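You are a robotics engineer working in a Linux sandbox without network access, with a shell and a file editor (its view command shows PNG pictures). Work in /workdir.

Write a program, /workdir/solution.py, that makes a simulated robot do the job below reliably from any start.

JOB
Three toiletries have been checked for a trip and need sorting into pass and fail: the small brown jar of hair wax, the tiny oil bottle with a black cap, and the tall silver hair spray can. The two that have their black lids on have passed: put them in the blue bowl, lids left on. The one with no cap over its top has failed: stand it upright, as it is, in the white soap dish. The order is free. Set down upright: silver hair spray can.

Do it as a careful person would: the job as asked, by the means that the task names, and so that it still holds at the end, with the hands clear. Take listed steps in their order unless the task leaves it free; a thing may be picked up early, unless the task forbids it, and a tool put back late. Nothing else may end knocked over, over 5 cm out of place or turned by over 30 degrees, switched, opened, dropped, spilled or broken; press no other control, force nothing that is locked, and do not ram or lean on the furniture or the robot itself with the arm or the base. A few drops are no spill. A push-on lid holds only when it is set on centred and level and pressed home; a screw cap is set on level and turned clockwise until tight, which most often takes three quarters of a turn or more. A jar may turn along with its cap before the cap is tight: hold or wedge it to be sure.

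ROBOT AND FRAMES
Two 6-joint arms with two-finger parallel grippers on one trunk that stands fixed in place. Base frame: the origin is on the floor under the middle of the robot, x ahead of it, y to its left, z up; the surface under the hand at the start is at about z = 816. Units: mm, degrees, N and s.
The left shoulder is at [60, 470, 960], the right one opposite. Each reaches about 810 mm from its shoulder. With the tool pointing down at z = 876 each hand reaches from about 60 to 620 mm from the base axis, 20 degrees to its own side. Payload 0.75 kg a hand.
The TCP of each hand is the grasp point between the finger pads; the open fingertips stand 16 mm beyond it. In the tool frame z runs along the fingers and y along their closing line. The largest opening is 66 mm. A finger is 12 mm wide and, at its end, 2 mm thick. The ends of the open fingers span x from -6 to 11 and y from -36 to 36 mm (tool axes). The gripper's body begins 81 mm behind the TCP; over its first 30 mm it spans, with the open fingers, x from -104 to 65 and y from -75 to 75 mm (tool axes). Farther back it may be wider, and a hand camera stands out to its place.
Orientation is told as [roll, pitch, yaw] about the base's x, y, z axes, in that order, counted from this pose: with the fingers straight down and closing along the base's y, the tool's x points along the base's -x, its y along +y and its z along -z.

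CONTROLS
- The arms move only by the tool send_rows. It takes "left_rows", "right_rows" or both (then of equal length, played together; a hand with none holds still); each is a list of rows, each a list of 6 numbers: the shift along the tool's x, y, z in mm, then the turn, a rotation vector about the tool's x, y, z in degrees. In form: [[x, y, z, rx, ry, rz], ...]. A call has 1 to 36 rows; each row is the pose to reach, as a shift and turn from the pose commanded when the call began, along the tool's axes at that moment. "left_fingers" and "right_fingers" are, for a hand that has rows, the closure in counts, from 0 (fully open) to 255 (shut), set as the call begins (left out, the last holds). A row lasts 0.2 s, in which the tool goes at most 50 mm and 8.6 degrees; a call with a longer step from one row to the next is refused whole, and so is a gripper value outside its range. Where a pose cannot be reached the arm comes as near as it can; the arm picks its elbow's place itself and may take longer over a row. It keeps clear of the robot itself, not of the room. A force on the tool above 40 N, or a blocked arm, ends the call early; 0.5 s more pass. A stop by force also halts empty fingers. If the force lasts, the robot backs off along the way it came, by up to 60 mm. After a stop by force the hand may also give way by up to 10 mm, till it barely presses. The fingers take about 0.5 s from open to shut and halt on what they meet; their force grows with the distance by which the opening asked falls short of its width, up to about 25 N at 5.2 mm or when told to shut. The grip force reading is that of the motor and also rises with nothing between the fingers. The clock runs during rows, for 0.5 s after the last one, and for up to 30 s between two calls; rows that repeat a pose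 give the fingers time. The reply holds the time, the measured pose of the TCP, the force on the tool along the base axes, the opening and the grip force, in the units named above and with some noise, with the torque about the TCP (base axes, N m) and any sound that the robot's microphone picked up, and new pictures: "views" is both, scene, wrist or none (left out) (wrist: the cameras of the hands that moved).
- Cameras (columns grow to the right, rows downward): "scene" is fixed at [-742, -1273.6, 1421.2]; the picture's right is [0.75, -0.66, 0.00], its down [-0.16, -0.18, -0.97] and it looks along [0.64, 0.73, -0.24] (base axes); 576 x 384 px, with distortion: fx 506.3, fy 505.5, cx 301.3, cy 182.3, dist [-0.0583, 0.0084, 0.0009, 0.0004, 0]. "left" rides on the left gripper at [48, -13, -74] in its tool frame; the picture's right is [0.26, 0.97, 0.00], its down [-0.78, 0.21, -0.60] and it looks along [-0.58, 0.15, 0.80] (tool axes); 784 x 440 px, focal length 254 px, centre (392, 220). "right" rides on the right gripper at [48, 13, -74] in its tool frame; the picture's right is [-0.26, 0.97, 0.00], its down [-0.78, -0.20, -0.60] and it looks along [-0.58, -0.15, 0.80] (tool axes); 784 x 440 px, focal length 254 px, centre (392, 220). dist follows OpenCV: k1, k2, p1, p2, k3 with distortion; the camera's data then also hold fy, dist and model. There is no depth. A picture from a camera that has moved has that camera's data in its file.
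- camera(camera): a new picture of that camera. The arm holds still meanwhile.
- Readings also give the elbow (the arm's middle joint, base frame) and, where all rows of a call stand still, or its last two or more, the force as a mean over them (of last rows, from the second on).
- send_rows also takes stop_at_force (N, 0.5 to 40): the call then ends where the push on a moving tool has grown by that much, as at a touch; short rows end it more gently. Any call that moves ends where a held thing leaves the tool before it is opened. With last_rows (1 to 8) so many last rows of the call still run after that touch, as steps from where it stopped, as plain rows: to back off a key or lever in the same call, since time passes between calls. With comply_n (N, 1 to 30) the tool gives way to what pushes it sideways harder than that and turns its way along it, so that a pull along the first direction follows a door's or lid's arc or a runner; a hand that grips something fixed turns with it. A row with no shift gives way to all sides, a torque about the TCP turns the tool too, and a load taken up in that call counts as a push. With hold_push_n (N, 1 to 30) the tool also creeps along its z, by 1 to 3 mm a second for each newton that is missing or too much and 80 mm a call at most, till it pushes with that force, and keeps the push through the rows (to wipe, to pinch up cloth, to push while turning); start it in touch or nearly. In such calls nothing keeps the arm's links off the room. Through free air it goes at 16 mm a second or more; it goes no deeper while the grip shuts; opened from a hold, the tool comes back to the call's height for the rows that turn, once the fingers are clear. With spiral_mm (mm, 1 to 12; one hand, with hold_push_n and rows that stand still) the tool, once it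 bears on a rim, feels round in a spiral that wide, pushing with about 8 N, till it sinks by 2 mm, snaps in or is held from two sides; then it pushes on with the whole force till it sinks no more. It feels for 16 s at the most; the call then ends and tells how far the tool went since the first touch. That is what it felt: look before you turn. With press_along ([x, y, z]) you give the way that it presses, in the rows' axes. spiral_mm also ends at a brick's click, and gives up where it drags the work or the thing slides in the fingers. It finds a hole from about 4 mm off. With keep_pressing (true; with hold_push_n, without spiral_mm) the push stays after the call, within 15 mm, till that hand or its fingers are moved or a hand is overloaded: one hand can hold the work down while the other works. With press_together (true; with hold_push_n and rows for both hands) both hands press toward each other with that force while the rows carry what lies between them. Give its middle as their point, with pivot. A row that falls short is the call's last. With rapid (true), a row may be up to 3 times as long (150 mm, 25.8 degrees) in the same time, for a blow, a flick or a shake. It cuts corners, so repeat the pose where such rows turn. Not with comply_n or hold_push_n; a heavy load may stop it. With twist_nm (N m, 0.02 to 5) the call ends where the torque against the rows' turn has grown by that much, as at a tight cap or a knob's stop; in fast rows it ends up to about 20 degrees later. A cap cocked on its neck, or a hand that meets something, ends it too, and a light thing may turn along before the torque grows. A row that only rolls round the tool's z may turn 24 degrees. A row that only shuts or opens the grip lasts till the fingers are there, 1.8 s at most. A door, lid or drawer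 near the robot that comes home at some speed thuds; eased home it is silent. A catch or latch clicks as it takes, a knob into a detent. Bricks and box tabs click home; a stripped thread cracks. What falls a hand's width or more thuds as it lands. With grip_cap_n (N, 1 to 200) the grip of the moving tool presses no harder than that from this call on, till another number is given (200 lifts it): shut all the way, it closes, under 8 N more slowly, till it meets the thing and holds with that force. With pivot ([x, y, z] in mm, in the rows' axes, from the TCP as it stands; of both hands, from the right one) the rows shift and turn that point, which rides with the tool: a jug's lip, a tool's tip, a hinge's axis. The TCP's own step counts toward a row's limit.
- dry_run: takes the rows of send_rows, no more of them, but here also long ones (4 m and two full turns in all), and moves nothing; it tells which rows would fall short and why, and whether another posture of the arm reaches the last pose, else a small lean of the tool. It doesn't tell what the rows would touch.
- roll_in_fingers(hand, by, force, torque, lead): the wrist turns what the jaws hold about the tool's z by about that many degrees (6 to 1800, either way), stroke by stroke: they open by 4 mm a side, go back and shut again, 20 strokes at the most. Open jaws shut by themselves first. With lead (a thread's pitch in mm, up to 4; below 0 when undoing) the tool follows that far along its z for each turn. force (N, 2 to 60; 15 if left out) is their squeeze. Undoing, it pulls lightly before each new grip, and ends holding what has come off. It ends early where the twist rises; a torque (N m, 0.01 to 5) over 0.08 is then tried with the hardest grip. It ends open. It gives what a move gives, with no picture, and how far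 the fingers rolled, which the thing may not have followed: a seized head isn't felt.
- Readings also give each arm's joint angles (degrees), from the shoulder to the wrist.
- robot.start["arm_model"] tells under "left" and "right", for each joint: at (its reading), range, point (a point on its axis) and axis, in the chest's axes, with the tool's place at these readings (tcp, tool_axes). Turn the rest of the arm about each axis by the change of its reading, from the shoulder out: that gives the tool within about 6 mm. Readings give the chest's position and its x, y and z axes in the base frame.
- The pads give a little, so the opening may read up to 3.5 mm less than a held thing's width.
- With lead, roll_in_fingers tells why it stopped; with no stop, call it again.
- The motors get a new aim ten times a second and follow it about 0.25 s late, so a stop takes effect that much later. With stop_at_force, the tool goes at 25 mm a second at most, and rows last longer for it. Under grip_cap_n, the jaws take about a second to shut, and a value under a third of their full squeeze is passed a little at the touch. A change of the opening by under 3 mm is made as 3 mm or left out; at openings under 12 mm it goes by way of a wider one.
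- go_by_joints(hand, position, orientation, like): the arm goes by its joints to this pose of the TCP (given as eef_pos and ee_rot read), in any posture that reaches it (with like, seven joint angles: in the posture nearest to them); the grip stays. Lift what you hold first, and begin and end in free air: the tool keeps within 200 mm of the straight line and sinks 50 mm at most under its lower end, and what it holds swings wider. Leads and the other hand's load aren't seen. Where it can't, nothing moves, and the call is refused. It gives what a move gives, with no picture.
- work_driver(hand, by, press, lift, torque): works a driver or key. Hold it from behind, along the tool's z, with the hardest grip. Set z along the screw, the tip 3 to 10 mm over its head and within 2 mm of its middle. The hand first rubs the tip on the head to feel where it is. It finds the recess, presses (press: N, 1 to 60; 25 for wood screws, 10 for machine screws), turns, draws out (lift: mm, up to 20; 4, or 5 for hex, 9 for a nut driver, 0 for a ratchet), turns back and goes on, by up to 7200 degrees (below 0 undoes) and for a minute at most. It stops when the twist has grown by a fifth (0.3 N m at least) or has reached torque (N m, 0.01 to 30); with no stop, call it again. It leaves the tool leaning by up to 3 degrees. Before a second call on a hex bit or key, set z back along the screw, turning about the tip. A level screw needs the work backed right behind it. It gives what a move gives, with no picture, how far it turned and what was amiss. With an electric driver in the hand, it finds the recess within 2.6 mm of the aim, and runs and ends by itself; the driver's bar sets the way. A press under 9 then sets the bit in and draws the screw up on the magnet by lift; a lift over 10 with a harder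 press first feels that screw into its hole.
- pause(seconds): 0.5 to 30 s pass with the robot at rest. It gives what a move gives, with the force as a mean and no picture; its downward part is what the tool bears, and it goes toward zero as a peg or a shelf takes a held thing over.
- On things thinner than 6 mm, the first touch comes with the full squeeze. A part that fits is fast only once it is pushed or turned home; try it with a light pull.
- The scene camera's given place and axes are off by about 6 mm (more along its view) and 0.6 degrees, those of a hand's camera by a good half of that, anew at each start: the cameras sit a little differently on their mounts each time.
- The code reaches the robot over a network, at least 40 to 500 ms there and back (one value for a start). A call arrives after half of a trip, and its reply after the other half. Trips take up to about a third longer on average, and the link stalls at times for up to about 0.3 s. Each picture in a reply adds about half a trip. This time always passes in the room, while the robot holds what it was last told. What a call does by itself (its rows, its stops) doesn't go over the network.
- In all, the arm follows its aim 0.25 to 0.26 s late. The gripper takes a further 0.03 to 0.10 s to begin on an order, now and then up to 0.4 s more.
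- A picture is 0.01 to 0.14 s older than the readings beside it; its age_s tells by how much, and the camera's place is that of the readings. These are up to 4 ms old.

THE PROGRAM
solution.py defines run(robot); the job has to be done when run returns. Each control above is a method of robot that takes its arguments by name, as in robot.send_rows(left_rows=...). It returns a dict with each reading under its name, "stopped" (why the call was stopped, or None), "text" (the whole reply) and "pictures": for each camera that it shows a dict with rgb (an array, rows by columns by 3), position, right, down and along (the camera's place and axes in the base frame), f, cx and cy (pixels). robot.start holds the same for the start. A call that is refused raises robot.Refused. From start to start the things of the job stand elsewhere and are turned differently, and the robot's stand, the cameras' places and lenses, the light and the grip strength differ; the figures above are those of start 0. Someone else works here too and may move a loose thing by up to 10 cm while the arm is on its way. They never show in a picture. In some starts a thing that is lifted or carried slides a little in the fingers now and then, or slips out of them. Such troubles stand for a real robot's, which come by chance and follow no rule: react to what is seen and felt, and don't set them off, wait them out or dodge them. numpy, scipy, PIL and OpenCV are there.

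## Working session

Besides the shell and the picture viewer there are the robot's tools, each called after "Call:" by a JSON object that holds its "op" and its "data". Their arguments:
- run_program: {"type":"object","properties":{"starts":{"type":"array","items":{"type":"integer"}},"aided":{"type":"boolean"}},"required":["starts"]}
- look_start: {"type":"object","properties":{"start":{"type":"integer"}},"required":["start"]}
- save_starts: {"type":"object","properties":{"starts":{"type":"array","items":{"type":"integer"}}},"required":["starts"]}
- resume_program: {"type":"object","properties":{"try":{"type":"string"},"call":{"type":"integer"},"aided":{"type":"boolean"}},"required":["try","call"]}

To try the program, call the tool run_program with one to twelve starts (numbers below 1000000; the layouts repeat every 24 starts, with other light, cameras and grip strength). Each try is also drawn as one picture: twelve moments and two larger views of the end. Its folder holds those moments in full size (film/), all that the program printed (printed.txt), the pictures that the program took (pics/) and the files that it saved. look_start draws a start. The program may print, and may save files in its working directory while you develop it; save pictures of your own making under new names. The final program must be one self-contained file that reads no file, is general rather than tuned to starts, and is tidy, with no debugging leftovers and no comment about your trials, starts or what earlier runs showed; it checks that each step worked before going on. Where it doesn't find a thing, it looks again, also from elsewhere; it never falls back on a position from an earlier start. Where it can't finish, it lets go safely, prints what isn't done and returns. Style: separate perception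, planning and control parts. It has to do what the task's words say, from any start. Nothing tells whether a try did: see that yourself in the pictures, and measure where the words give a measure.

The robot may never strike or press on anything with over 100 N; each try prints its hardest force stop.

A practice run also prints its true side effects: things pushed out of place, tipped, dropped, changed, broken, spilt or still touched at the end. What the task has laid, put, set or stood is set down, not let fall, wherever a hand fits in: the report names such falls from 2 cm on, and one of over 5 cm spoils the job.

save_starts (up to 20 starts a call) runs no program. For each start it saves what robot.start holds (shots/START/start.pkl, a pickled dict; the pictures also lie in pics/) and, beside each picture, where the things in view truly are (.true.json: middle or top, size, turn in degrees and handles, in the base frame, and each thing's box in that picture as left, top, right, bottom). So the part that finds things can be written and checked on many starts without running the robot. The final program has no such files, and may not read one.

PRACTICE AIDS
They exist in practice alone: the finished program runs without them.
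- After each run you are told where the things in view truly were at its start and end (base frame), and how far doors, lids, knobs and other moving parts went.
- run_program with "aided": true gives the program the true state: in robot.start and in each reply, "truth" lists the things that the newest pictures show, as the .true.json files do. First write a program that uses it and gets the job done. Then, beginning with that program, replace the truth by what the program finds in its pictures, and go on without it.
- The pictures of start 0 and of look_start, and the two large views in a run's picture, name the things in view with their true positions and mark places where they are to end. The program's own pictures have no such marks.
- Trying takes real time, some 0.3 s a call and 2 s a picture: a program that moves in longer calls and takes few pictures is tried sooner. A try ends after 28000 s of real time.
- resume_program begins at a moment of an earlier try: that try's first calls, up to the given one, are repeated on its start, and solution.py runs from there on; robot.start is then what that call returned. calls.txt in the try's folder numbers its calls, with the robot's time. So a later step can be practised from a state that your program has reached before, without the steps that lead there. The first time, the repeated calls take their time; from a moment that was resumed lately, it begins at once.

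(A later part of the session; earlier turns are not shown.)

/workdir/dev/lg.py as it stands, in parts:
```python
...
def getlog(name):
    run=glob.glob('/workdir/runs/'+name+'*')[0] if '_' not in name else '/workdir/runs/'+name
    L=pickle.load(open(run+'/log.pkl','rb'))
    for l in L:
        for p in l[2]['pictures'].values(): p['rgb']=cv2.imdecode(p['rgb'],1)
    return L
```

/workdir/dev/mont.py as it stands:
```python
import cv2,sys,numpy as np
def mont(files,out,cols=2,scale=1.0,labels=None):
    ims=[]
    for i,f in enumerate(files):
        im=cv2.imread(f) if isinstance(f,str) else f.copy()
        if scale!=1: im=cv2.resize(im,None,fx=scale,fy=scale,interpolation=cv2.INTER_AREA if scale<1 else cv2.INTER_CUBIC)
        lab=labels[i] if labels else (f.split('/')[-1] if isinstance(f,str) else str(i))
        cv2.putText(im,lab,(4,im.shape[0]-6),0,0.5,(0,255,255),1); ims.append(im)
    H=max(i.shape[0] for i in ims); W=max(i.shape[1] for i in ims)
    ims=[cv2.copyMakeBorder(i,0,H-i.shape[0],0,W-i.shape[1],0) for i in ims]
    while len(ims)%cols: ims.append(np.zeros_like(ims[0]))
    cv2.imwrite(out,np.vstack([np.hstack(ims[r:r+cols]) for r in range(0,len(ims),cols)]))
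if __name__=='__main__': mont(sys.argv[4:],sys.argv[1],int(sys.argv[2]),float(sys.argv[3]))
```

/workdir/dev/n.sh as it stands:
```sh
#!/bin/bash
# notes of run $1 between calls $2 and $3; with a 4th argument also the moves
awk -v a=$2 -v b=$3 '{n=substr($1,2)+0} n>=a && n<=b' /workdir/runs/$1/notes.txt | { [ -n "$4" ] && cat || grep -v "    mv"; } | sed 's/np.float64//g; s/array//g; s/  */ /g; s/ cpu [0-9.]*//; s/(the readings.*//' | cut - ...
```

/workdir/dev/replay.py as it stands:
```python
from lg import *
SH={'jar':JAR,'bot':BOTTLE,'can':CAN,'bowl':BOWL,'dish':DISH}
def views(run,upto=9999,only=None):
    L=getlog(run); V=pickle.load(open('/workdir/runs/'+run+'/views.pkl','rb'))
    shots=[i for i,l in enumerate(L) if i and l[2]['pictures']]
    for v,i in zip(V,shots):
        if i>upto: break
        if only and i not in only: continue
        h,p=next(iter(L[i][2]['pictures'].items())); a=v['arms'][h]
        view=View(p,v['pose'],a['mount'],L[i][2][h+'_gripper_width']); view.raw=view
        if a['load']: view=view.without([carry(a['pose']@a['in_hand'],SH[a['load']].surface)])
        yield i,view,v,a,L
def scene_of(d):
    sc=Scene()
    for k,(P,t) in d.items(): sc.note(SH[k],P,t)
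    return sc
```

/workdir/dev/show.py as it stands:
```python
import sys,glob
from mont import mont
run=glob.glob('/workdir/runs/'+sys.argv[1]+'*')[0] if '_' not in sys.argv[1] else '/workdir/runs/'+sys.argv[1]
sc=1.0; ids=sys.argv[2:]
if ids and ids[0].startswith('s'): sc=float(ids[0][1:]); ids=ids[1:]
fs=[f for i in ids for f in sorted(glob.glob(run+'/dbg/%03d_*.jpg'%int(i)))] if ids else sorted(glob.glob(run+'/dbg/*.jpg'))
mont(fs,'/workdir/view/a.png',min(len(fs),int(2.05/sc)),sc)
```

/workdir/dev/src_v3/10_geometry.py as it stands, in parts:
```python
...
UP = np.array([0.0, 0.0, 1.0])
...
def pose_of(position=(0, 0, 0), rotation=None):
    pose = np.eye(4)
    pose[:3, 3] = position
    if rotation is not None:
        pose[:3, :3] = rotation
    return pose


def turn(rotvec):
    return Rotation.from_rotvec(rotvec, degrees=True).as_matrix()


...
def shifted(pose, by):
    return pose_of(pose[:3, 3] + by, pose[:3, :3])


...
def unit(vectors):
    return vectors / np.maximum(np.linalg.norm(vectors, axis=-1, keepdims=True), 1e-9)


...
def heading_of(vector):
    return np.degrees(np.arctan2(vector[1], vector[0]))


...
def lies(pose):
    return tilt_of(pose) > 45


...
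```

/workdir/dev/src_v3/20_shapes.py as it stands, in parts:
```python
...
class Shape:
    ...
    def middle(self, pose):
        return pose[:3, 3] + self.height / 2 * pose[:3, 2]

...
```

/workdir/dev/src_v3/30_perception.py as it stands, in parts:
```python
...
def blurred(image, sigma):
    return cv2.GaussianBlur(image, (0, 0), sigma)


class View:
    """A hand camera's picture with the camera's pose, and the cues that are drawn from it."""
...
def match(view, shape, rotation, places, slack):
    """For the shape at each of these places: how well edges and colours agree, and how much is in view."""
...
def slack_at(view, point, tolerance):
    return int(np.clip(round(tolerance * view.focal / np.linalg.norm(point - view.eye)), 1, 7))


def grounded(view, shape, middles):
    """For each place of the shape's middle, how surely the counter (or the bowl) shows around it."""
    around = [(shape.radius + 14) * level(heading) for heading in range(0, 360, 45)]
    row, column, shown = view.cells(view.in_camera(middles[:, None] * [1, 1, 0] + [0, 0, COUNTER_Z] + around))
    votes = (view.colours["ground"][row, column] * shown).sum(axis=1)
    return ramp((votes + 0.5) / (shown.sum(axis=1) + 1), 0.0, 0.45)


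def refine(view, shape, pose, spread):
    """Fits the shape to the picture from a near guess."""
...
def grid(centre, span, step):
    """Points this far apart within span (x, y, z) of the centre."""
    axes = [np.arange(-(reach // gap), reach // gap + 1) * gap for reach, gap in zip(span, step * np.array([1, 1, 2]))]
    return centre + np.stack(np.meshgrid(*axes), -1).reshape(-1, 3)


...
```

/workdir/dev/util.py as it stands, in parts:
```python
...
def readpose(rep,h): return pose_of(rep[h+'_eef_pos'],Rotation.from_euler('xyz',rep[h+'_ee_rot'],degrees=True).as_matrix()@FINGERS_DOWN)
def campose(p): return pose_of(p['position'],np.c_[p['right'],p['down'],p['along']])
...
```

View /workdir/view/a.png

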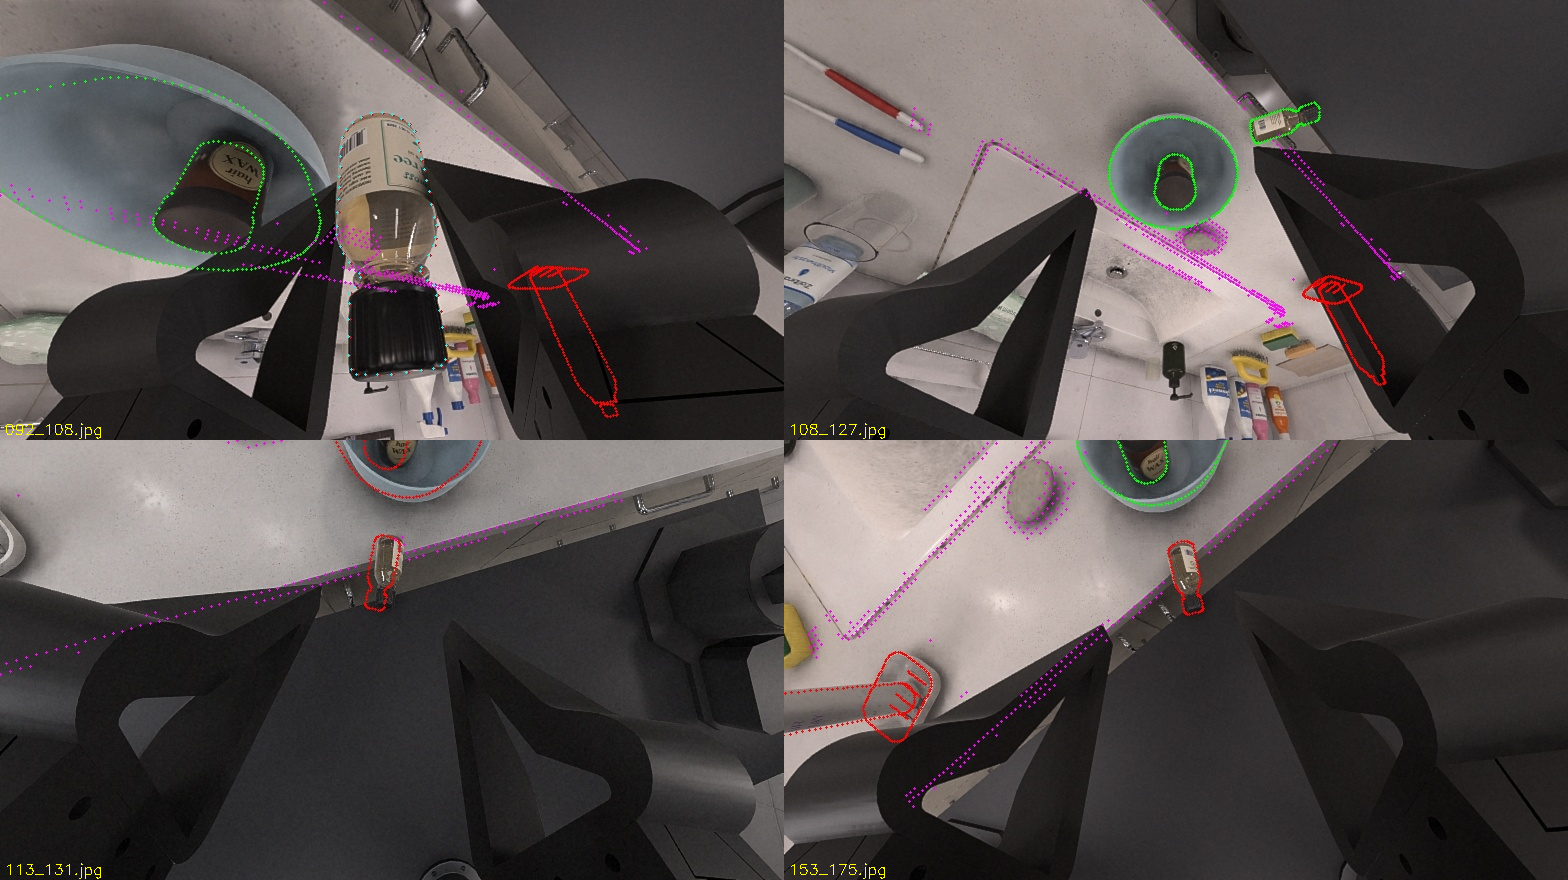

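```bash
cd /workdir; dev/n.sh 012_start240 20 130 | grep -v berth | cut -c1-170 | head -70
```

```text
[22 57s] look [] bot? [247 2 816] t0 0.42 e[ 4 12]; held [ 5.8 -0.1 3.2] tilt 0.5
[22 57s] APPROACH left ('dish', None, False)
[24 63s] look ['dish'] dish [444 185 817] t0 0.71 e[5 4]; bot? [247 2 816] t0 0.42 e[ 4 12]; held [ 5.4 -0.1 3.2] tilt 1.0
[24 63s] SABOTAGE can
[27 69s] RECOVER
[27 69s] FIND can
[29 74s] look ['can'] can? [ 464 -266 847] t91 0.45 e[ 168 -303]
[32 91s] look ['can'] can [236 186 844] t90 0.72 e[23 -9]
[32 91s] PICK left can h-34 L0 z120
[35 116s] look ['can'] can [222 207 837] t90 0.72 e[ 9 11]
[37 120s] look ['can'] can [242 183 838] t90 0.72 e[ 29 -12]
[37 120s] SETBACK the hair spray can is not where it was
[37 120s] RECOVER
[38 123s] PICK left can h-34 L0 z80
[40 135s] look ['can'] can [220 208 843] t90 0.72 e[ 7 13]
[40 135s] SETBACK the hair spray can is not where it was
[40 135s] RECOVER
[40 135s] PICK left can h-34 L-18 z80
[42 145s] look ['can'] can? [401 162 814] t0 0.41 e[104 23]
[42 145s] SETBACK the hair spray can is not where it was
[42 145s] RECOVER
[42 145s] PICK right jar h-16 L12 z38
[45 156s] look ['jar'] can? [401 162 814] t0 0.40 e[104 23]; jar [293 -83 812] t0 0.87 e[10 7]
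[47 160s] look ['jar'] can? [401 162 814] t0 0.40 e[104 23]; jar [292 -82 816] t0 0.87 e[9 8]
[49 164s] look ['jar'] can? [401 162 814] t0 0.40 e[104 23]; jar [291 -81 817] t0 0.87 e[8 9]
[54 172s] look [] can? [401 162 814] t0 0.40 e[104 23]; held [ 3.5 0.1 -1.2] tilt 1.0
[54 172s] APPROACH right ('bowl', None, False)
[56 179s] look ['bowl'] can? [401 162 814] t0 0.40 e[104 23]; bowl [ 359 -252 819] t0 0.84 e[ 3 13]; held [ 3.7 0.2 -0.4] tilt 0.6
[56 179s] PUT right ('bowl', None, False)
[58 184s] look ['bowl'] can? [401 162 814] t0 0.40 e[104 23]; bowl [ 362 -256 817] t0 0.84 e[6 9]; held [ 3.7 0.3 -0.4] tilt 0.6
[67 196s] look [] can? [401 162 814] t0 0.40 e[104 23]; held [ 4.2 0.3 -0.6] tilt 0.7
[77 208s] look [] can? [401 162 814] t0 0.40 e[104 23]; held [ 4.3 0.3 -0.6] tilt 0.5
[77 208s] RELEASE right
[79 214s] INSPECT jar
[81 218s] look ['jar', 'bowl'] can? [401 162 814] t0 0.40 e[104 23]; jar [ 371 -250 819] t1 0.86 e[3 7]; bowl [ 360 -257 815] t0 0.84 e[3 8]
[81 218s] PICK right bot h98 L12 z37
[84 233s] look ['bot'] can? [218 264 815] t0 0.49 e[-79 125]; bot [252 0 811] t0 0.85 e[ 9 10]
[86 237s] look ['bot'] can? [218 264 815] t0 0.24 e[-79 125]; bot [252 0 816] t0 0.85 e[10 10]
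[88 240s] look ['bot'] can? [218 264 815] t0 0.18 e[-79 125]; bot [253 0 818] t0 0.85 e[10 10]
[92 248s] look [] can? [218 264 815] t0 0.18 e[-79 125]; held [ 0.1 -0.4 -0.7] tilt 0.7
[92 248s] APPROACH right ('bowl', None, False)
[94 256s] look ['bowl'] can? [218 264 815] t0 0.18 e[-79 125]; bowl [ 358 -250 819] t0 0.84 e[ 1 15]; held [-0.3 -0.7 -0.4] tilt 0.8
[94 256s] SETBACK the oil bottle has slid in the fingers
[94 256s] RECOVER
[94 256s] SET_ASIDE right
[95 257s] look [] can? [218 264 815] t0 0.18 e[-79 125]; held [-0.2 -0.8 -0.4] tilt 0.4
[95 257s] PUT right (None, ([ 267.1, -170.6, 942.4]), np.False_)
[97 263s] look [] can? [218 264 815] t0 0.18 e[-79 125]; held [10.1 -0.5 36. ] tilt 5.6
[98 264s] look [] can? [218 264 815] t0 0.18 e[-79 125]; held [10.2 -0.5 35.8] tilt 5.2
[101 268s] look [] can? [218 264 815] t0 0.18 e[-79 125]; held [ 9.7 -0.4 35.9] tilt 1.6
[101 268s] RELEASE right
[105 280s] INSPECT jar
[107 283s] look ['jar', 'bowl'] can? [218 264 815] t0 0.18 e[-79 125]; jar [ 376 -249 818] t1 0.87 e[8 8]; bowl [ 362 -257 818] t0 0.84 e[5 8]
[107 283s] PICK right bot h57 L6 z37
[110 295s] look ['bot'] can? [218 264 815] t0 0.18 e[-79 125]; bot [ 301 -102 823] t2 0.78 e[9 6]
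[112 298s] look ['bot'] can? [218 264 815] t0 0.18 e[-79 125]; bot [305 -97 813] t2 0.84 e[12 10]
[114 302s] look ['bot'] can? [218 264 815] t0 0.18 e[-79 125]; bot [303 -98 817] t1 0.84 e[10 9]
[119 310s] look [] can? [218 264 815] t0 0.18 e[-79 125]; held [1.6 0. 0.8] tilt 0.5
[119 310s] APPROACH right ('bowl', None, False)
[121 316s] look ['bowl'] can? [218 264 815] t0 0.18 e[-79 125]; bowl [ 370 -259 812] t0 0.84 e[13 6]; held [ 2. -0.2 2.8] tilt 0.2
[121 316s] PUT right ('bowl', None, False)
[123 321s] look ['bowl'] can? [218 264 815] t0 0.18 e[-79 125]; bowl [ 365 -256 815] t0 0.84 e[8 9]; held [ 1.9 -0.3 2.9] tilt 0.5
```

```bash
cd /workdir/dev; python3 show.py 012_start240 29 32 35 37 40 42
```

```text
(no output)
```

View /workdir/view/a.png

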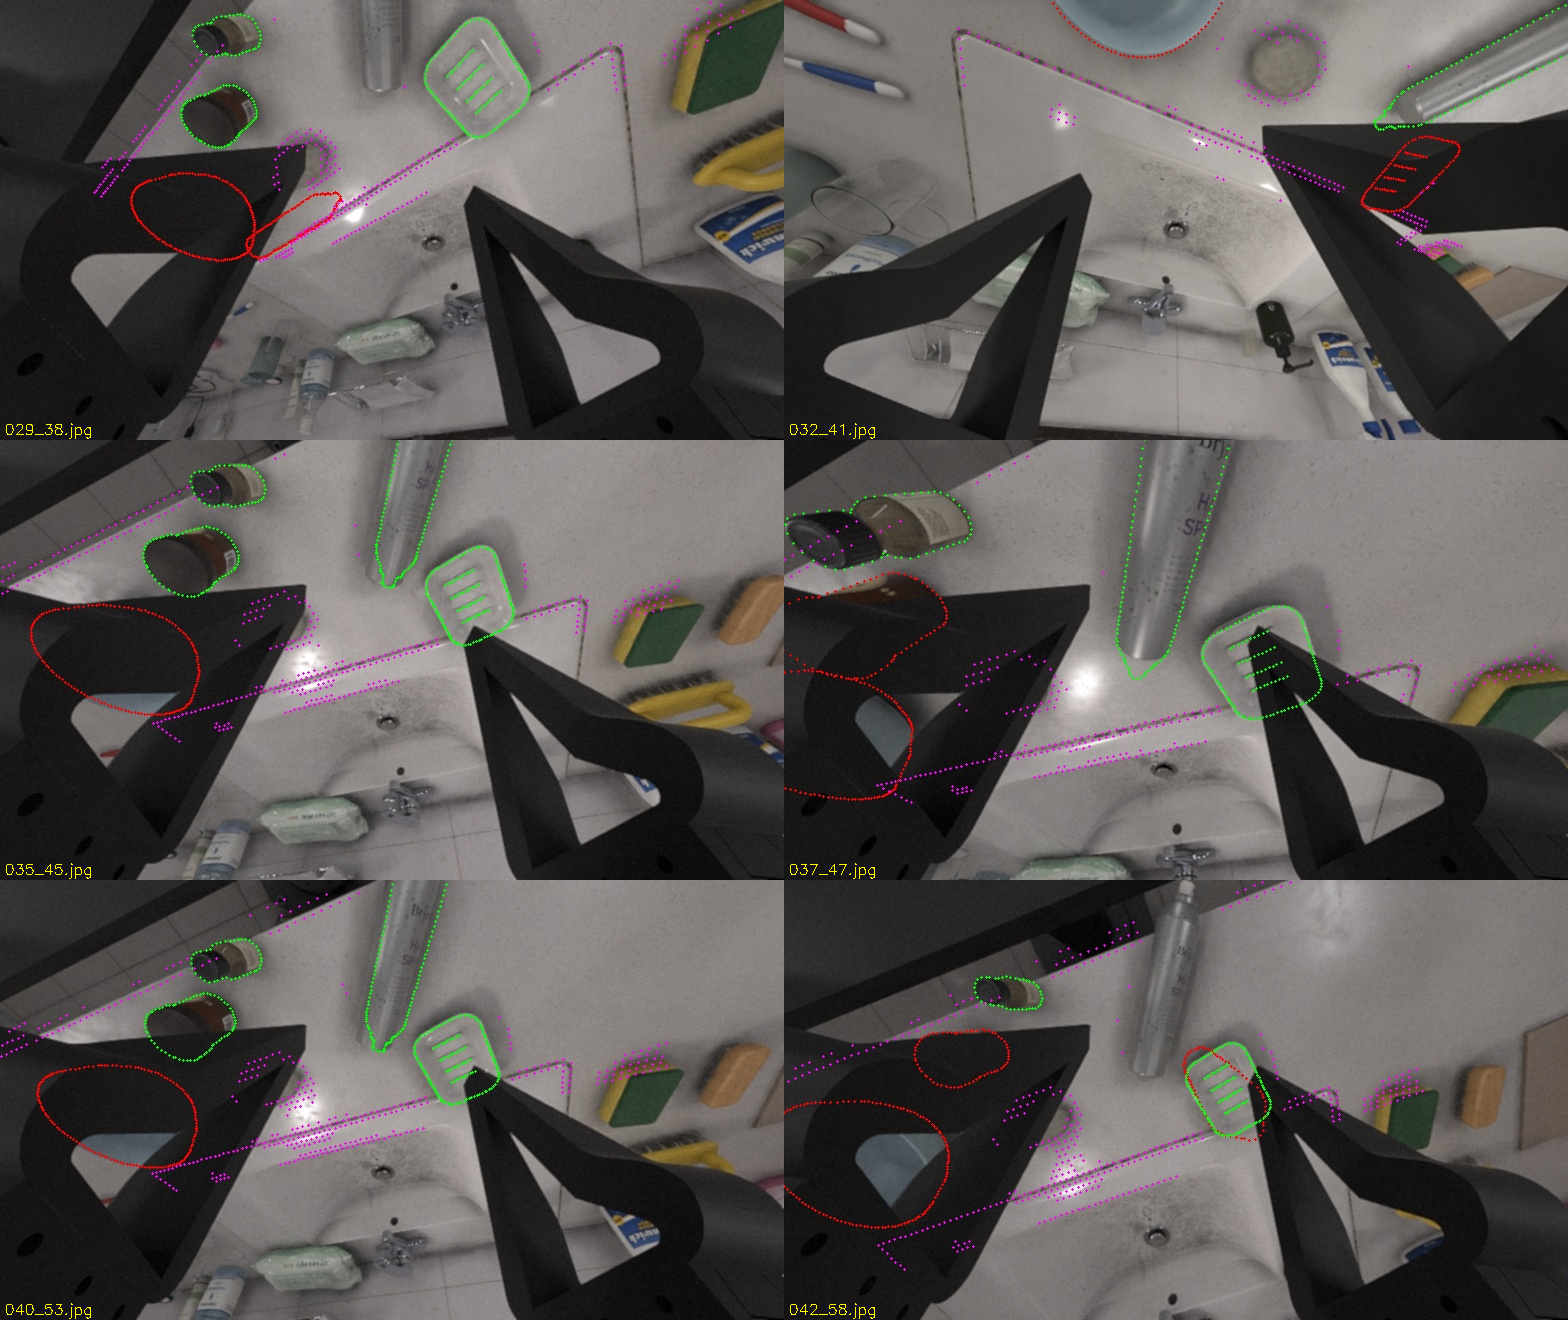

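```bash
cd /workdir/dev; cat lg.py; cat mont.py; python3 - <<'E'
from replay import *
L=getlog('012_start240')
for i in (42,):
    for t in L[i][2]['truth']: print(str(t)[:400])
E
```

```text
from util import *
import glob,sys
def getlog(name):
    run=glob.glob('/workdir/runs/'+name+'*')[0] if '_' not in name else '/workdir/runs/'+name
    L=pickle.load(open(run+'/log.pkl','rb'))
    for l in L:
        for p in l[2]['pictures'].values(): p['rgb']=cv2.imdecode(p['rgb'],1)
    return L
import cv2,sys,numpy as np
def mont(files,out,cols=2,scale=1.0,labels=None):
    ims=[]
    for i,f in enumerate(files):
        im=cv2.imread(f) if isinstance(f,str) else f.copy()
        if scale!=1: im=cv2.resize(im,None,fx=scale,fy=scale,interpolation=cv2.INTER_AREA if scale<1 else cv2.INTER_CUBIC)
        lab=labels[i] if labels else (f.split('/')[-1] if isinstance(f,str) else str(i))
        cv2.putText(im,lab,(4,im.shape[0]-6),0,0.5,(0,255,255),1); ims.append(im)
    H=max(i.shape[0] for i in ims); W=max(i.shape[1] for i in ims)
    ims=[cv2.copyMakeBorder(i,0,H-i.shape[0],0,W-i.shape[1],0) for i in ims]
    while len(ims)%cols: ims.append(np.zeros_like(ims[0]))
    cv2.imwrite(out,np.vstack([np.hstack(ims[r:r+cols]) for r in range(0,len(ims),cols)]))
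if __name__=='__main__': mont(sys.argv[4:],sys.argv[1],int(sys.argv[2]),float(sys.argv[3]))
{'name': 'hair wax tin', 'centre': [283.0, -90.0, 850.0], 'size': [52.0, 52.0, 68.0], 'yaw': -90.0, 'tilt': 0, 'foot_top_z': [816.0, 884.0]}
{'name': 'small plastic bowl', 'centre': [355.0, -263.0, 852.0], 'size': [170.0, 166.0, 71.0], 'yaw': 40.0, 'tilt': 0, 'foot_top_z': [816.0, 887.0]}
{'name': 'oil dropper bottle', 'centre': [243.0, -10.0, 856.0], 'size': [32.0, 32.0, 80.0], 'yaw': -90.0, 'tilt': 0, 'foot_top_z': [816.0, 896.0]}
{'name': 'hair spray can', 'centre': [297.0, 139.0, 839.0], 'size': [46.0, 46.0, 188.0], 'yaw': 56.0, 'tilt': 90, 'foot_top_z': [808.0, 870.0]}
{'name': 'soap dish', 'top': [439.0, 181.0, 826.0], 'size': [91.0, 56.0], 'yaw': -169.0}
{'name': 'lid', 'centre': [243.0, -10.0, 890.0], 'size': [24.0, 24.0, 18.0], 'yaw': -90.0, 'tilt': 0, 'foot_top_z': [881.0, 899.0]}
{'name': 'spray button', 'centre': [211.0, 196.0, 839.0], 'handles': [[206.0, 200.0, 839.0]], 'moves': 'slides', 'axis': [0.83, -0.56, 0.0], 'now': -0.0, 'shut_open': [0.0, 3.0]}
{'name': 'soap dish', 'centre': [439.0, 181.0, 828.0], 'size': [125.0, 90.0, 24.0], 'yaw': -169.0, 'tilt': 0, 'foot_top_z': [816.0, 840.0]}
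{'name': 'wax tin lid', 'centre': [283.0, -90.0, 880.0], 'size': [56.0, 56.0, 16.0], 'yaw': -90.0, 'tilt': 0, 'foot_top_z': [872.0, 888.0]}
{'name': 'pumice stone', 'centre': [393.0, -80.0, 833.0], 'size': [88.0, 58.0, 33.0], 'yaw': -90.0, 'tilt': 0, 'foot_top_z': [816.0, 849.0]}
{'name': 'toothbrush', 'centre': [530.0, -600.0, 824.0], 'size': [190.0, 15.0, 17.0], 'yaw': -95.0, 'tilt': 0, 'foot_top_z': [816.0, 833.0], 'handles': [[533.0, -562.0, 820.0]]}
```

```bash
cd /workdir/dev; cat util.py; cat >> replay.py <<'E'
TN={'jar':('hair wax tin','wax tin lid',34),'bot':('oil dropper bottle','lid',40),'can':('hair spray can','spray button',94),'bowl':('small plastic bowl',None,35.5),'dish':('soap dish',None,12)}
def truths(L,i):
    T={}
    for l in L[:i+1]:
        for t in l[2].get('truth') or []:
            if 'centre' in t: T[t['name']]=t
    return T
def true_pose(T,k):
    n,top,h=TN[k]; c=np.array(T[n]['centre'])
    if top is None: return pose_of(c-h*UP,turn(T[n]['yaw']*UP) if k=='dish' else None)
    z=unit(np.array(T[top]['centre'])-c)
    R=turn(heading_of(z)*UP)@turn([0,np.degrees(np.arccos(z[2])),0])
    return pose_of(c-h*z,R)
E
cat > ly.py <<'E'
from replay import *
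run,k=sys.argv[1:3]; sh=SH[k]
for i,view,v,a,L in views(run):
    T=truths(L,i); P=true_pose(T,k)
    if not lies(P) or a['load']==k: continue
    e,c,iv=match(view,sh,P[:3,:3],P[None,:3,3],1)
    if iv[0]<0.3: continue
    best=None
    for d in grid(np.zeros(3),(12,12,0),6.0):
        s=refine(view,sh,shifted(P,d),(10,10,4,2,2,3))
        if best is None or s.quality>best.quality: best=s
    Q=best.pose; e,c,iv=match(view,sh,Q[:3,:3],Q[None,:3,3],slack_at(view,Q[:3,3],1.5))
    print(i,'dist %.0f'%np.linalg.norm(sh.middle(Q)-view.eye),'q %.2f edges %.2f col %.2f iv %.2f gr %.2f'%(best.quality,e[0],c[0],iv[0],grounded(view,sh,sh.middle(Q)[None])[0]),np.round((Q-P)[:3,3]))
E
python3 ly.py 012_start240 can | head -50
```

```text
from sol import *
import pickle, json, time
from mont import mont
np.set_printoptions(precision=1,suppress=True,linewidth=200)
WR=np.array([0,0,-200.])
NAMES={JAR:'hair wax tin',BOTTLE:'oil dropper bottle',CAN:'hair spray can',BOWL:'small plastic bowl',DISH:'soap dish'}
def readpose(rep,h): return pose_of(rep[h+'_eef_pos'],Rotation.from_euler('xyz',rep[h+'_ee_rot'],degrees=True).as_matrix()@FINGERS_DOWN)
def campose(p): return pose_of(p['position'],np.c_[p['right'],p['down'],p['along']])
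def truepose(t): return pose_of([*t['centre'][:2],t['foot_top_z'][0]],turn(t['yaw']*UP))
def draw(im,view,shape,pose,col=(0,0,255),k=1,off=(0,0),step=2):
    pts,_=shape.outline(carry(np.linalg.inv(pose),view.eye),step)
    for u in view.pixels(view.in_camera(carry(pose,pts))):
        u=(u-off+.5)*k-.5
        if np.abs(u).max()<5000: cv2.circle(im,tuple(np.round(u).astype(int)),0 if k<2 else 1,col,-1)

SIG=np.array([1.2,1,1,3.,1.8,2.2])
def views_of(log):
    st0=log[0][2]; last=None; items=[]
    for tag,cmd,rep in log:
        if 'clock' not in rep: rep={**last,**rep}
        last=rep
        items+=[(tag,h,p,readpose(rep,h),rep[h+'_gripper_width']) for h,p in rep['pictures'].items() if h!='scene']
    for hand in HANDS:
        K=Linkage(st0['arm_model'][hand],pose_of(st0['chest position'])); its=[i for i in items if i[1]==hand]
        tag,h,p,T,w=its[0]; M=np.linalg.inv(T)@campose(p); M=measure_mount(View(p,T@M,M,w),M)
        P=np.diag(SIG**2); ls=[straight_lines(View(p,T@M,M,w)) for tag,h,p,T,w in its[1:3]]
        J=K.axes(K.angles(its[2][3])); w0=vote_attitude(np.vstack([l[0] for l in ls]),np.concatenate([l[1] for l in ls]),J@P@J.T,12)
        d=P@J.T@np.linalg.solve(J@P@J.T,w0)
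        for tag,h,p,T,w in its[1:]:
            q=K.angles(T); T1=K.pose(q+d); J=K.axes(q+d); Pw=J@P@J.T+.35**2*np.eye(3)
            v=View(p,T1@M,M,w); r,H=measure_attitude(v,Pw); Rt=turn(r)@T1[:3,:3]
            d=d+P@J.T@np.linalg.solve(Pw,r); P=P-P@J.T@H@np.linalg.inv(np.eye(3)+Pw@H)@J@P
            T2=K.pose(q+d); v.tool=T2@turn_about(WR,T2[:3,:3].T@Rt); v.pose=v.tool@M
            v.tag=tag;v.h=h;v.r=r;v.d=d;v.q=q;v.K=K;v.mount=M;v.w=w
            yield v
def local(v,sh,P0,span=20,step=2.,zs=(0,)):
    g=np.arange(-span,span+.1,step); D=np.stack(np.meshgrid(g,g,zs),-1).reshape(-1,3)
    dist=np.linalg.norm(P0[:3,3]+[0,0,sh.height/2]-v.eye); a,c,vis=match(v,sh,P0[:3,:3],P0[:3,3]+D,int(max(1,round(2.2*254/dist)))); a=a*c
    k=np.argmax(a*np.minimum(vis/.5,1)); return shifted(P0,D[k]),a[k],vis[k]
def load():
    out=[]
    for d in pickle.load(open('views.pkl','rb')):
        v=View(d['pic'],d['pose'],d['mount'],d['w']); v.__dict__.update({k:x for k,x in d.items() if k!='pic'}); yield v
29 dist 337 q 0.54 edges 0.74 col 0.78 iv 0.41 gr 1.00 [ 4.  4. -2.]
32 dist 492 q 0.67 edges 0.86 col 0.78 iv 0.57 gr 1.00 [7. 2. 3.]
35 dist 300 q 0.44 edges 0.60 col 0.78 iv 0.60 gr 1.00 [ 5.  4. -1.]
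37 dist 185 q 0.52 edges 0.74 col 0.78 iv 0.65 gr 1.00 [ 6.  3. -2.]
40 dist 300 q 0.44 edges 0.58 col 0.78 iv 0.69 gr 1.00 [ 5.  5. -2.]
42 dist 318 q 0.56 edges 0.60 col 1.00 iv 0.96 gr 1.00 [6. 5. 0.]
84 dist 384 q 0.76 edges 0.73 col 1.00 iv 0.85 gr 1.00 [6. 7. 1.]
86 dist 293 q 0.87 edges 0.89 col 1.00 iv 0.65 gr 1.00 [9. 6. 2.]
88 dist 261 q 0.91 edges 0.96 col 1.00 iv 0.61 gr 1.00 [10.  6.  3.]
110 dist 419 q 0.39 edges 0.43 col 0.78 iv 0.32 gr 1.00 [5. 8. 1.]
112 dist 357 q 0.47 edges 0.55 col 0.78 iv 0.33 gr 1.00 [9. 5. 2.]
114 dist 316 q 0.42 edges 0.51 col 0.78 iv 0.30 gr 1.00 [1. 1. 1.]
148 dist 394 q 0.72 edges 0.71 col 1.00 iv 1.00 gr 1.00 [ 4.  5. -0.]
151 dist 344 q 0.59 edges 0.57 col 1.00 iv 1.00 gr 1.00 [ 6.  3. -4.]
153 dist 198 q 0.61 edges 0.60 col 1.00 iv 0.76 gr 1.00 [ 4.  4. -1.]
155 dist 154 q 0.77 edges 0.85 col 1.00 iv 0.72 gr 1.00 [ 6.  1. -1.]
166 dist 343 q 0.53 edges 0.69 col 0.78 iv 0.78 gr 1.00 [7. 5. 0.]
168 dist 334 q 0.44 edges 0.58 col 0.78 iv 0.39 gr 1.00 [ 6.  5. -1.]
170 dist 332 q 0.61 edges 0.80 col 0.78 iv 0.60 gr 1.00 [ 5.  6. -0.]
172 dist 320 q 0.55 edges 0.55 col 1.00 iv 1.00 gr 1.00 [ 7.  5. -1.]
174 dist 334 q 0.64 edges 0.85 col 0.78 iv 0.47 gr 1.00 [ 5.  4. -1.]
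176 dist 345 q 0.59 edges 0.77 col 0.78 iv 0.76 gr 1.00 [ 6.  5. -0.]
178 dist 317 q 0.54 edges 0.56 col 1.00 iv 1.00 gr 1.00 [ 7.  5. -0.]
180 dist 198 q 0.60 edges 0.73 col 1.00 iv 1.00 gr 1.00 [ 6.  3. -3.]
182 dist 153 q 0.48 edges 0.70 col 0.78 iv 0.82 gr 1.00 [3. 4. 1.]
212 dist 618 q 0.54 edges 0.81 col 0.78 iv 0.31 gr 1.00 [ 4. 10. -1.]
216 dist 478 q 0.73 edges 0.94 col 0.78 iv 0.65 gr 1.00 [8. 5. 5.]
227 dist 374 q 0.62 edges 0.62 col 1.00 iv 1.00 gr 1.00 [ 6.  5. -4.]
229 dist 372 q 0.52 edges 0.53 col 1.00 iv 1.00 gr 1.00 [ 7.  5. -4.]
231 dist 359 q 0.65 edges 0.66 col 1.00 iv 1.00 gr 1.00 [ 7.  3. -1.]
234 dist 528 q 0.68 edges 0.67 col 1.00 iv 1.00 gr 1.00 [ 6.  6. -0.]
236 dist 425 q 0.67 edges 0.69 col 0.96 iv 1.00 gr 1.00 [ 6.  7. -1.]
239 dist 483 q 0.65 edges 0.66 col 1.00 iv 1.00 gr 1.00 [ 6. 10. -0.]
241 dist 387 q 0.70 edges 0.69 col 1.00 iv 1.00 gr 1.00 [ 9. 16. -2.]
243 dist 330 q 0.69 edges 0.77 col 0.91 iv 1.00 gr 1.00 [ 9. 15. -2.]
248 dist 545 q 0.57 edges 0.75 col 0.78 iv 0.35 gr 1.00 [ 4. 10.  1.]
```

```bash
cd /workdir/dev; cat > bl.py <<'E'
from replay import *
ims=[]
for run,ids in (('012_start727',(54,92)),('012_start240',(56,58)),('011_start9',None),('011_start12',None)):
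    n=0
    for i,view,v,a,L in views(run,only=ids):
        if ids is None and not ('bowl' in v['wanted'] and a['load']): continue
        n+=1
        if n>2: break
        b=blurred(view.tones[...,2]-view.tones[...,1],1.0)
        g=np.clip(b/0.4*255+40,0,255).astype(np.uint8); g[~view.free]=0
        ims+= [view.rgb[...,::-1].copy(),cv2.cvtColor(g,cv2.COLOR_GRAY2BGR)]
mont(ims,'/workdir/view/a.png',4,0.5)
E
python3 bl.py
```

```text
(no output)
```

View /workdir/view/a.png

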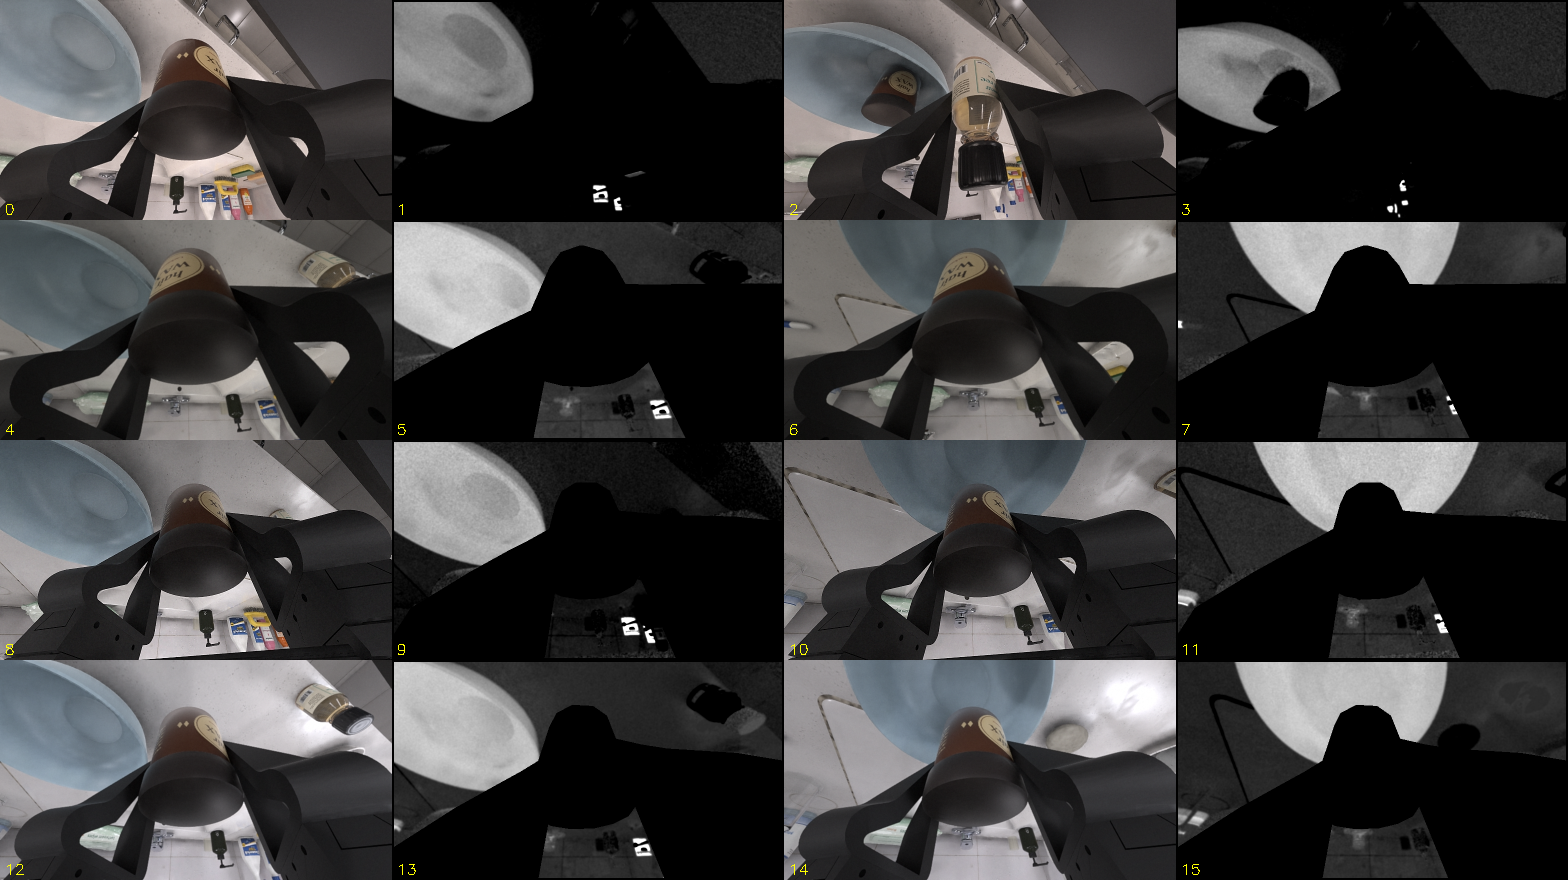

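```bash
cd /workdir/dev; cat > wb.py <<'E'
from replay import *
np.set_printoptions(precision=2)
for run in ('012_start727','011_start9','011_start12'):
    L=getlog(run); out={'left':[],'right':[]}
    for i,l in enumerate(L[:100]):
        for h,p in l[2]['pictures'].items():
            T=readpose(l[2],h); M=np.linalg.inv(T)@campose(p); v=View(p,campose(p),M,l[2][h+'_gripper_width']); w=v.white
            out[h].append('%d:%.0f/%.0f/%.0f'%(i,w.mean(),100*np.log(w[0]/w[1]),100*np.log(w[2]/w[1])))
    for h in out: print(run,h,' '.join(out[h]))
E
python3 wb.py
```

```text
012_start727 left 0:180/4/-1 3:172/4/-1 5:155/4/-0 13:188/4/-2 15:177/4/-2 17:191/4/-2 22:184/4/-2 24:168/4/-1 26:169/4/-1 27:168/4/-1 37:175/4/-1 41:189/4/-1
012_start727 right 0:158/7/-2 8:157/7/-2 10:157/7/-2 44:170/7/-3 46:169/7/-3 48:179/7/-3 52:153/9/-3 54:150/3/0 56:156/8/-3 66:107/-3/3 74:100/-5/4 78:163/7/-3 81:184/7/-3 83:166/8/-3 85:168/8/-3 90:145/8/-3 92:129/3/-0 98:167/7/-2
011_start9 left 0:159/3/-0 4:172/3/-0 6:148/3/-0 13:155/3/-1 15:162/3/-1 17:171/3/-1 22:168/3/-1 24:157/3/-1 26:165/3/-1 29:156/3/-1 39:165/3/-1 43:158/3/-1
011_start9 right 0:160/3/-0 8:144/3/0 10:152/3/0 46:159/3/-0 48:162/3/-0 50:167/4/-1 55:144/3/-1 57:145/1/1 59:134/3/0 67:126/3/0 75:107/-8/7 79:157/3/-0 82:153/3/0 84:169/3/0 86:177/3/-0 91:151/3/-0 93:140/3/1 95:160/3/0
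011_start12 left 0:189/1/3 4:185/1/3 6:167/1/4 13:165/0/3 15:172/0/3 17:164/0/3 22:183/0/3 24:174/1/3 26:183/1/2 28:169/1/2 38:176/1/2 42:173/1/3
011_start12 right 0:177/2/2 8:170/1/2 10:168/2/2 45:163/2/2 47:155/2/3 49:151/2/2 54:139/3/1 56:178/2/2 58:166/2/2 67:121/1/4 76:114/-11/9 80:165/2/2 83:185/2/2 85:164/2/2 87:171/2/1 92:164/2/2 94:168/2/2 96:166/1/1
```

```bash
cd /workdir; dev/n.sh 012_start240 145 260 | grep -v berth | sed 's/bot[^;]*;//; s/jar[^;]*;//' | cut -c1-150 | head -75
```

```text
[145 354s] look [' bot [ 342 -270 827] t4 0.62 e[5 9]; bowl [ 364 -253 815] t0 0.84 e[ 7 12]
[145 354s] FIND can
[148 363s] look ['can'] can [379 91 838] t87 0.76 e[-1 10]
[148 363s] PICK left can h145 L-36 z120
[151 386s] look ['can'] can [382 90 834] t88 0.76 e[1 8]
[153 390s] look ['can'] can [382 89 838] t89 0.76 e[1 7]
[155 393s] look ['can'] can [382 88 838] t89 0.77 e[1 6]
[160 402s] look [] held [-6.9 0.8 -6.7] tilt 87.2
[160 402s] PUT left (None, ([296.1, 148.8, 842.3]), False)
[161 405s] STOP stopped in row 6 (left hand): the held thing left the tool; the commanded pose is now the measured one
[161 405s] SETBACK the hair spray can slipped out of the fingers
[161 405s] RECOVER
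[163 410s] FIND can
[166 422s] look ['can'] can? [202 210 845] t92 0.52 e[-9 15]
[168 434s] look ['can'] can? [202 210 845] t92 0.52 e[-9 15]
[170 445s] look ['can'] can [226 198 848] t92 0.58 e[15 2]
[170 445s] PICK left can h-32 L-18 z60
[172 457s] look ['can'] can? [394 160 816] t0 0.36 e[96 17]
[172 457s] SETBACK the hair spray can is not where it was
[172 457s] RECOVER
[172 457s] FIND can
[174 461s] look ['can'] can? [213 204 841] t91 0.49 e[2 7]
[176 472s] look ['can'] can [218 202 845] t90 0.59 e[7 6]
[176 472s] PICK left can h-32 L-18 z60
[178 483s] look ['can'] can [221 206 851] t91 0.59 e[10 10]
[180 487s] look ['can'] can [228 192 839] t87 0.59 e[17 -4]
[182 490s] look ['can'] can [220 196 840] t90 0.59 e[9 1]
[188 500s] look [] held [-66.3 -0. -25.1] tilt 90.7
[188 500s] PUT left (None, ([304.8, 148.6, 843.8]), False)
[191 513s] look [] held [-87.9 0.3 -15.5] tilt 5.8
[195 518s] look [] dish? [445 184 814] t0 0.55 e[6 3]; held [-88.1 0.6 -13.8] tilt 1.4
[195 518s] PUT left (None, ([304.8, 148.6, 843.8]), False)
[195 518s] SETBACK there is no way to set the hair spray can down
[195 518s] RECOVER
[195 518s] SET_ASIDE left
[196 521s] look [] dish? [ 510 -366 820] t0 0.45 e[ 71 -547]; held [-88. 0.6 -13.4] tilt 1.8
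[196 521s] PUT left (None, ([341.4, 239.4, 941.5]), np.False_)
[196 521s] SETBACK there is no way to set the hair spray can down
[196 521s] SETBACK there is no way to set the hair spray can down
[196 521s] SET_ASIDE left
[197 524s] look [] dish? [ 510 -366 820] t0 0.45 e[ 71 -547]; held [-87.8 0.6 -13.4] tilt 1.8
[197 524s] PUT left (None, ([341.4, 239.5, 941.4]), np.False_)
[197 524s] SETBACK there is no way to set the hair spray can down
[197 524s] SETBACK there is no way to set the hair spray can down
[197 524s] LET_GO left
[199 529s] RELEASE left
[202 538s] FIND dish
[206 553s] look ['dish'] dish? [ 510 -366 820] t0 0.23 e[ 71 -547]
[208 557s] look ['dish'] dish? [ 510 -366 820] t0 0.11 e[ 71 -547]
[210 561s] look ['dish'] dish? [ 510 -366 820] t0 0.06 e[ 71 -547]
[212 566s] look ['dish'] dish? [ 510 -366 820] t0 0.04 e[ 71 -547]
[214 571s] look ['dish'] dish? [ 510 -366 820] t0 0.02 e[ 71 -547]
[216 576s] look ['dish'] dish? [ 510 -366 820] t0 0.01 e[ 71 -547]
[218 582s] look ['dish'] dish? [ 510 -366 820] t0 0.01 e[ 71 -547]
[220 588s] look ['dish'] dish? [ 510 -366 820] t0 0.01 e[ 71 -547]
[222 594s] look ['dish'] dish? [447 183 817] t0 0.42 e[8 2]
[225 605s] look ['dish'] dish [445 183 810] t0 0.78 e[6 2]
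[225 605s] PICK left can h-40 L12 z132
[227 609s] look ['can'] can? [344 239 838] t2 0.28 e[ 41 125]
[227 609s] SETBACK the hair spray can is not where it was
[227 609s] RECOVER
[227 609s] FIND can
[229 612s] look ['can'] can? [208 -66 832] t90 0.41 e[-93 -78]
[231 624s] look ['can'] can [208 -66 856] t91 0.67 e[ -93 -280]
[231 624s] PICK right can h90 L24 z100
[234 649s] look ['can'] can [209 -44 847] t90 0.67 e[ -92 -259]
[236 653s] look ['can'] can [210 -14 830] t91 0.67 e[ -91 -228]
[236 653s] SETBACK the hair spray can is not where it was
[236 653s] RECOVER
[237 656s] PICK right can h90 L30 z80
[239 664s] look ['can'] can [210 -4 846] t94 0.67 e[ -91 -218]
[241 668s] look ['can'] can [211 20 827] t91 0.67 e[ -90 -194]
[243 672s] look ['can'] can [212 47 820] t90 0.67 e[ -88 -168]
[245 676s] STOP clock: 676.2 left_eef_pos: [288.5, 413.4, 1135.3] left_ee_rot: [-4.1, 3.2, 2.5] left_force: [0.8, -1.0, 0.4] left_moment: [-0.06, 0.02
[245 676s] SETBACK the right arm stopped: a pose was out of reach
```

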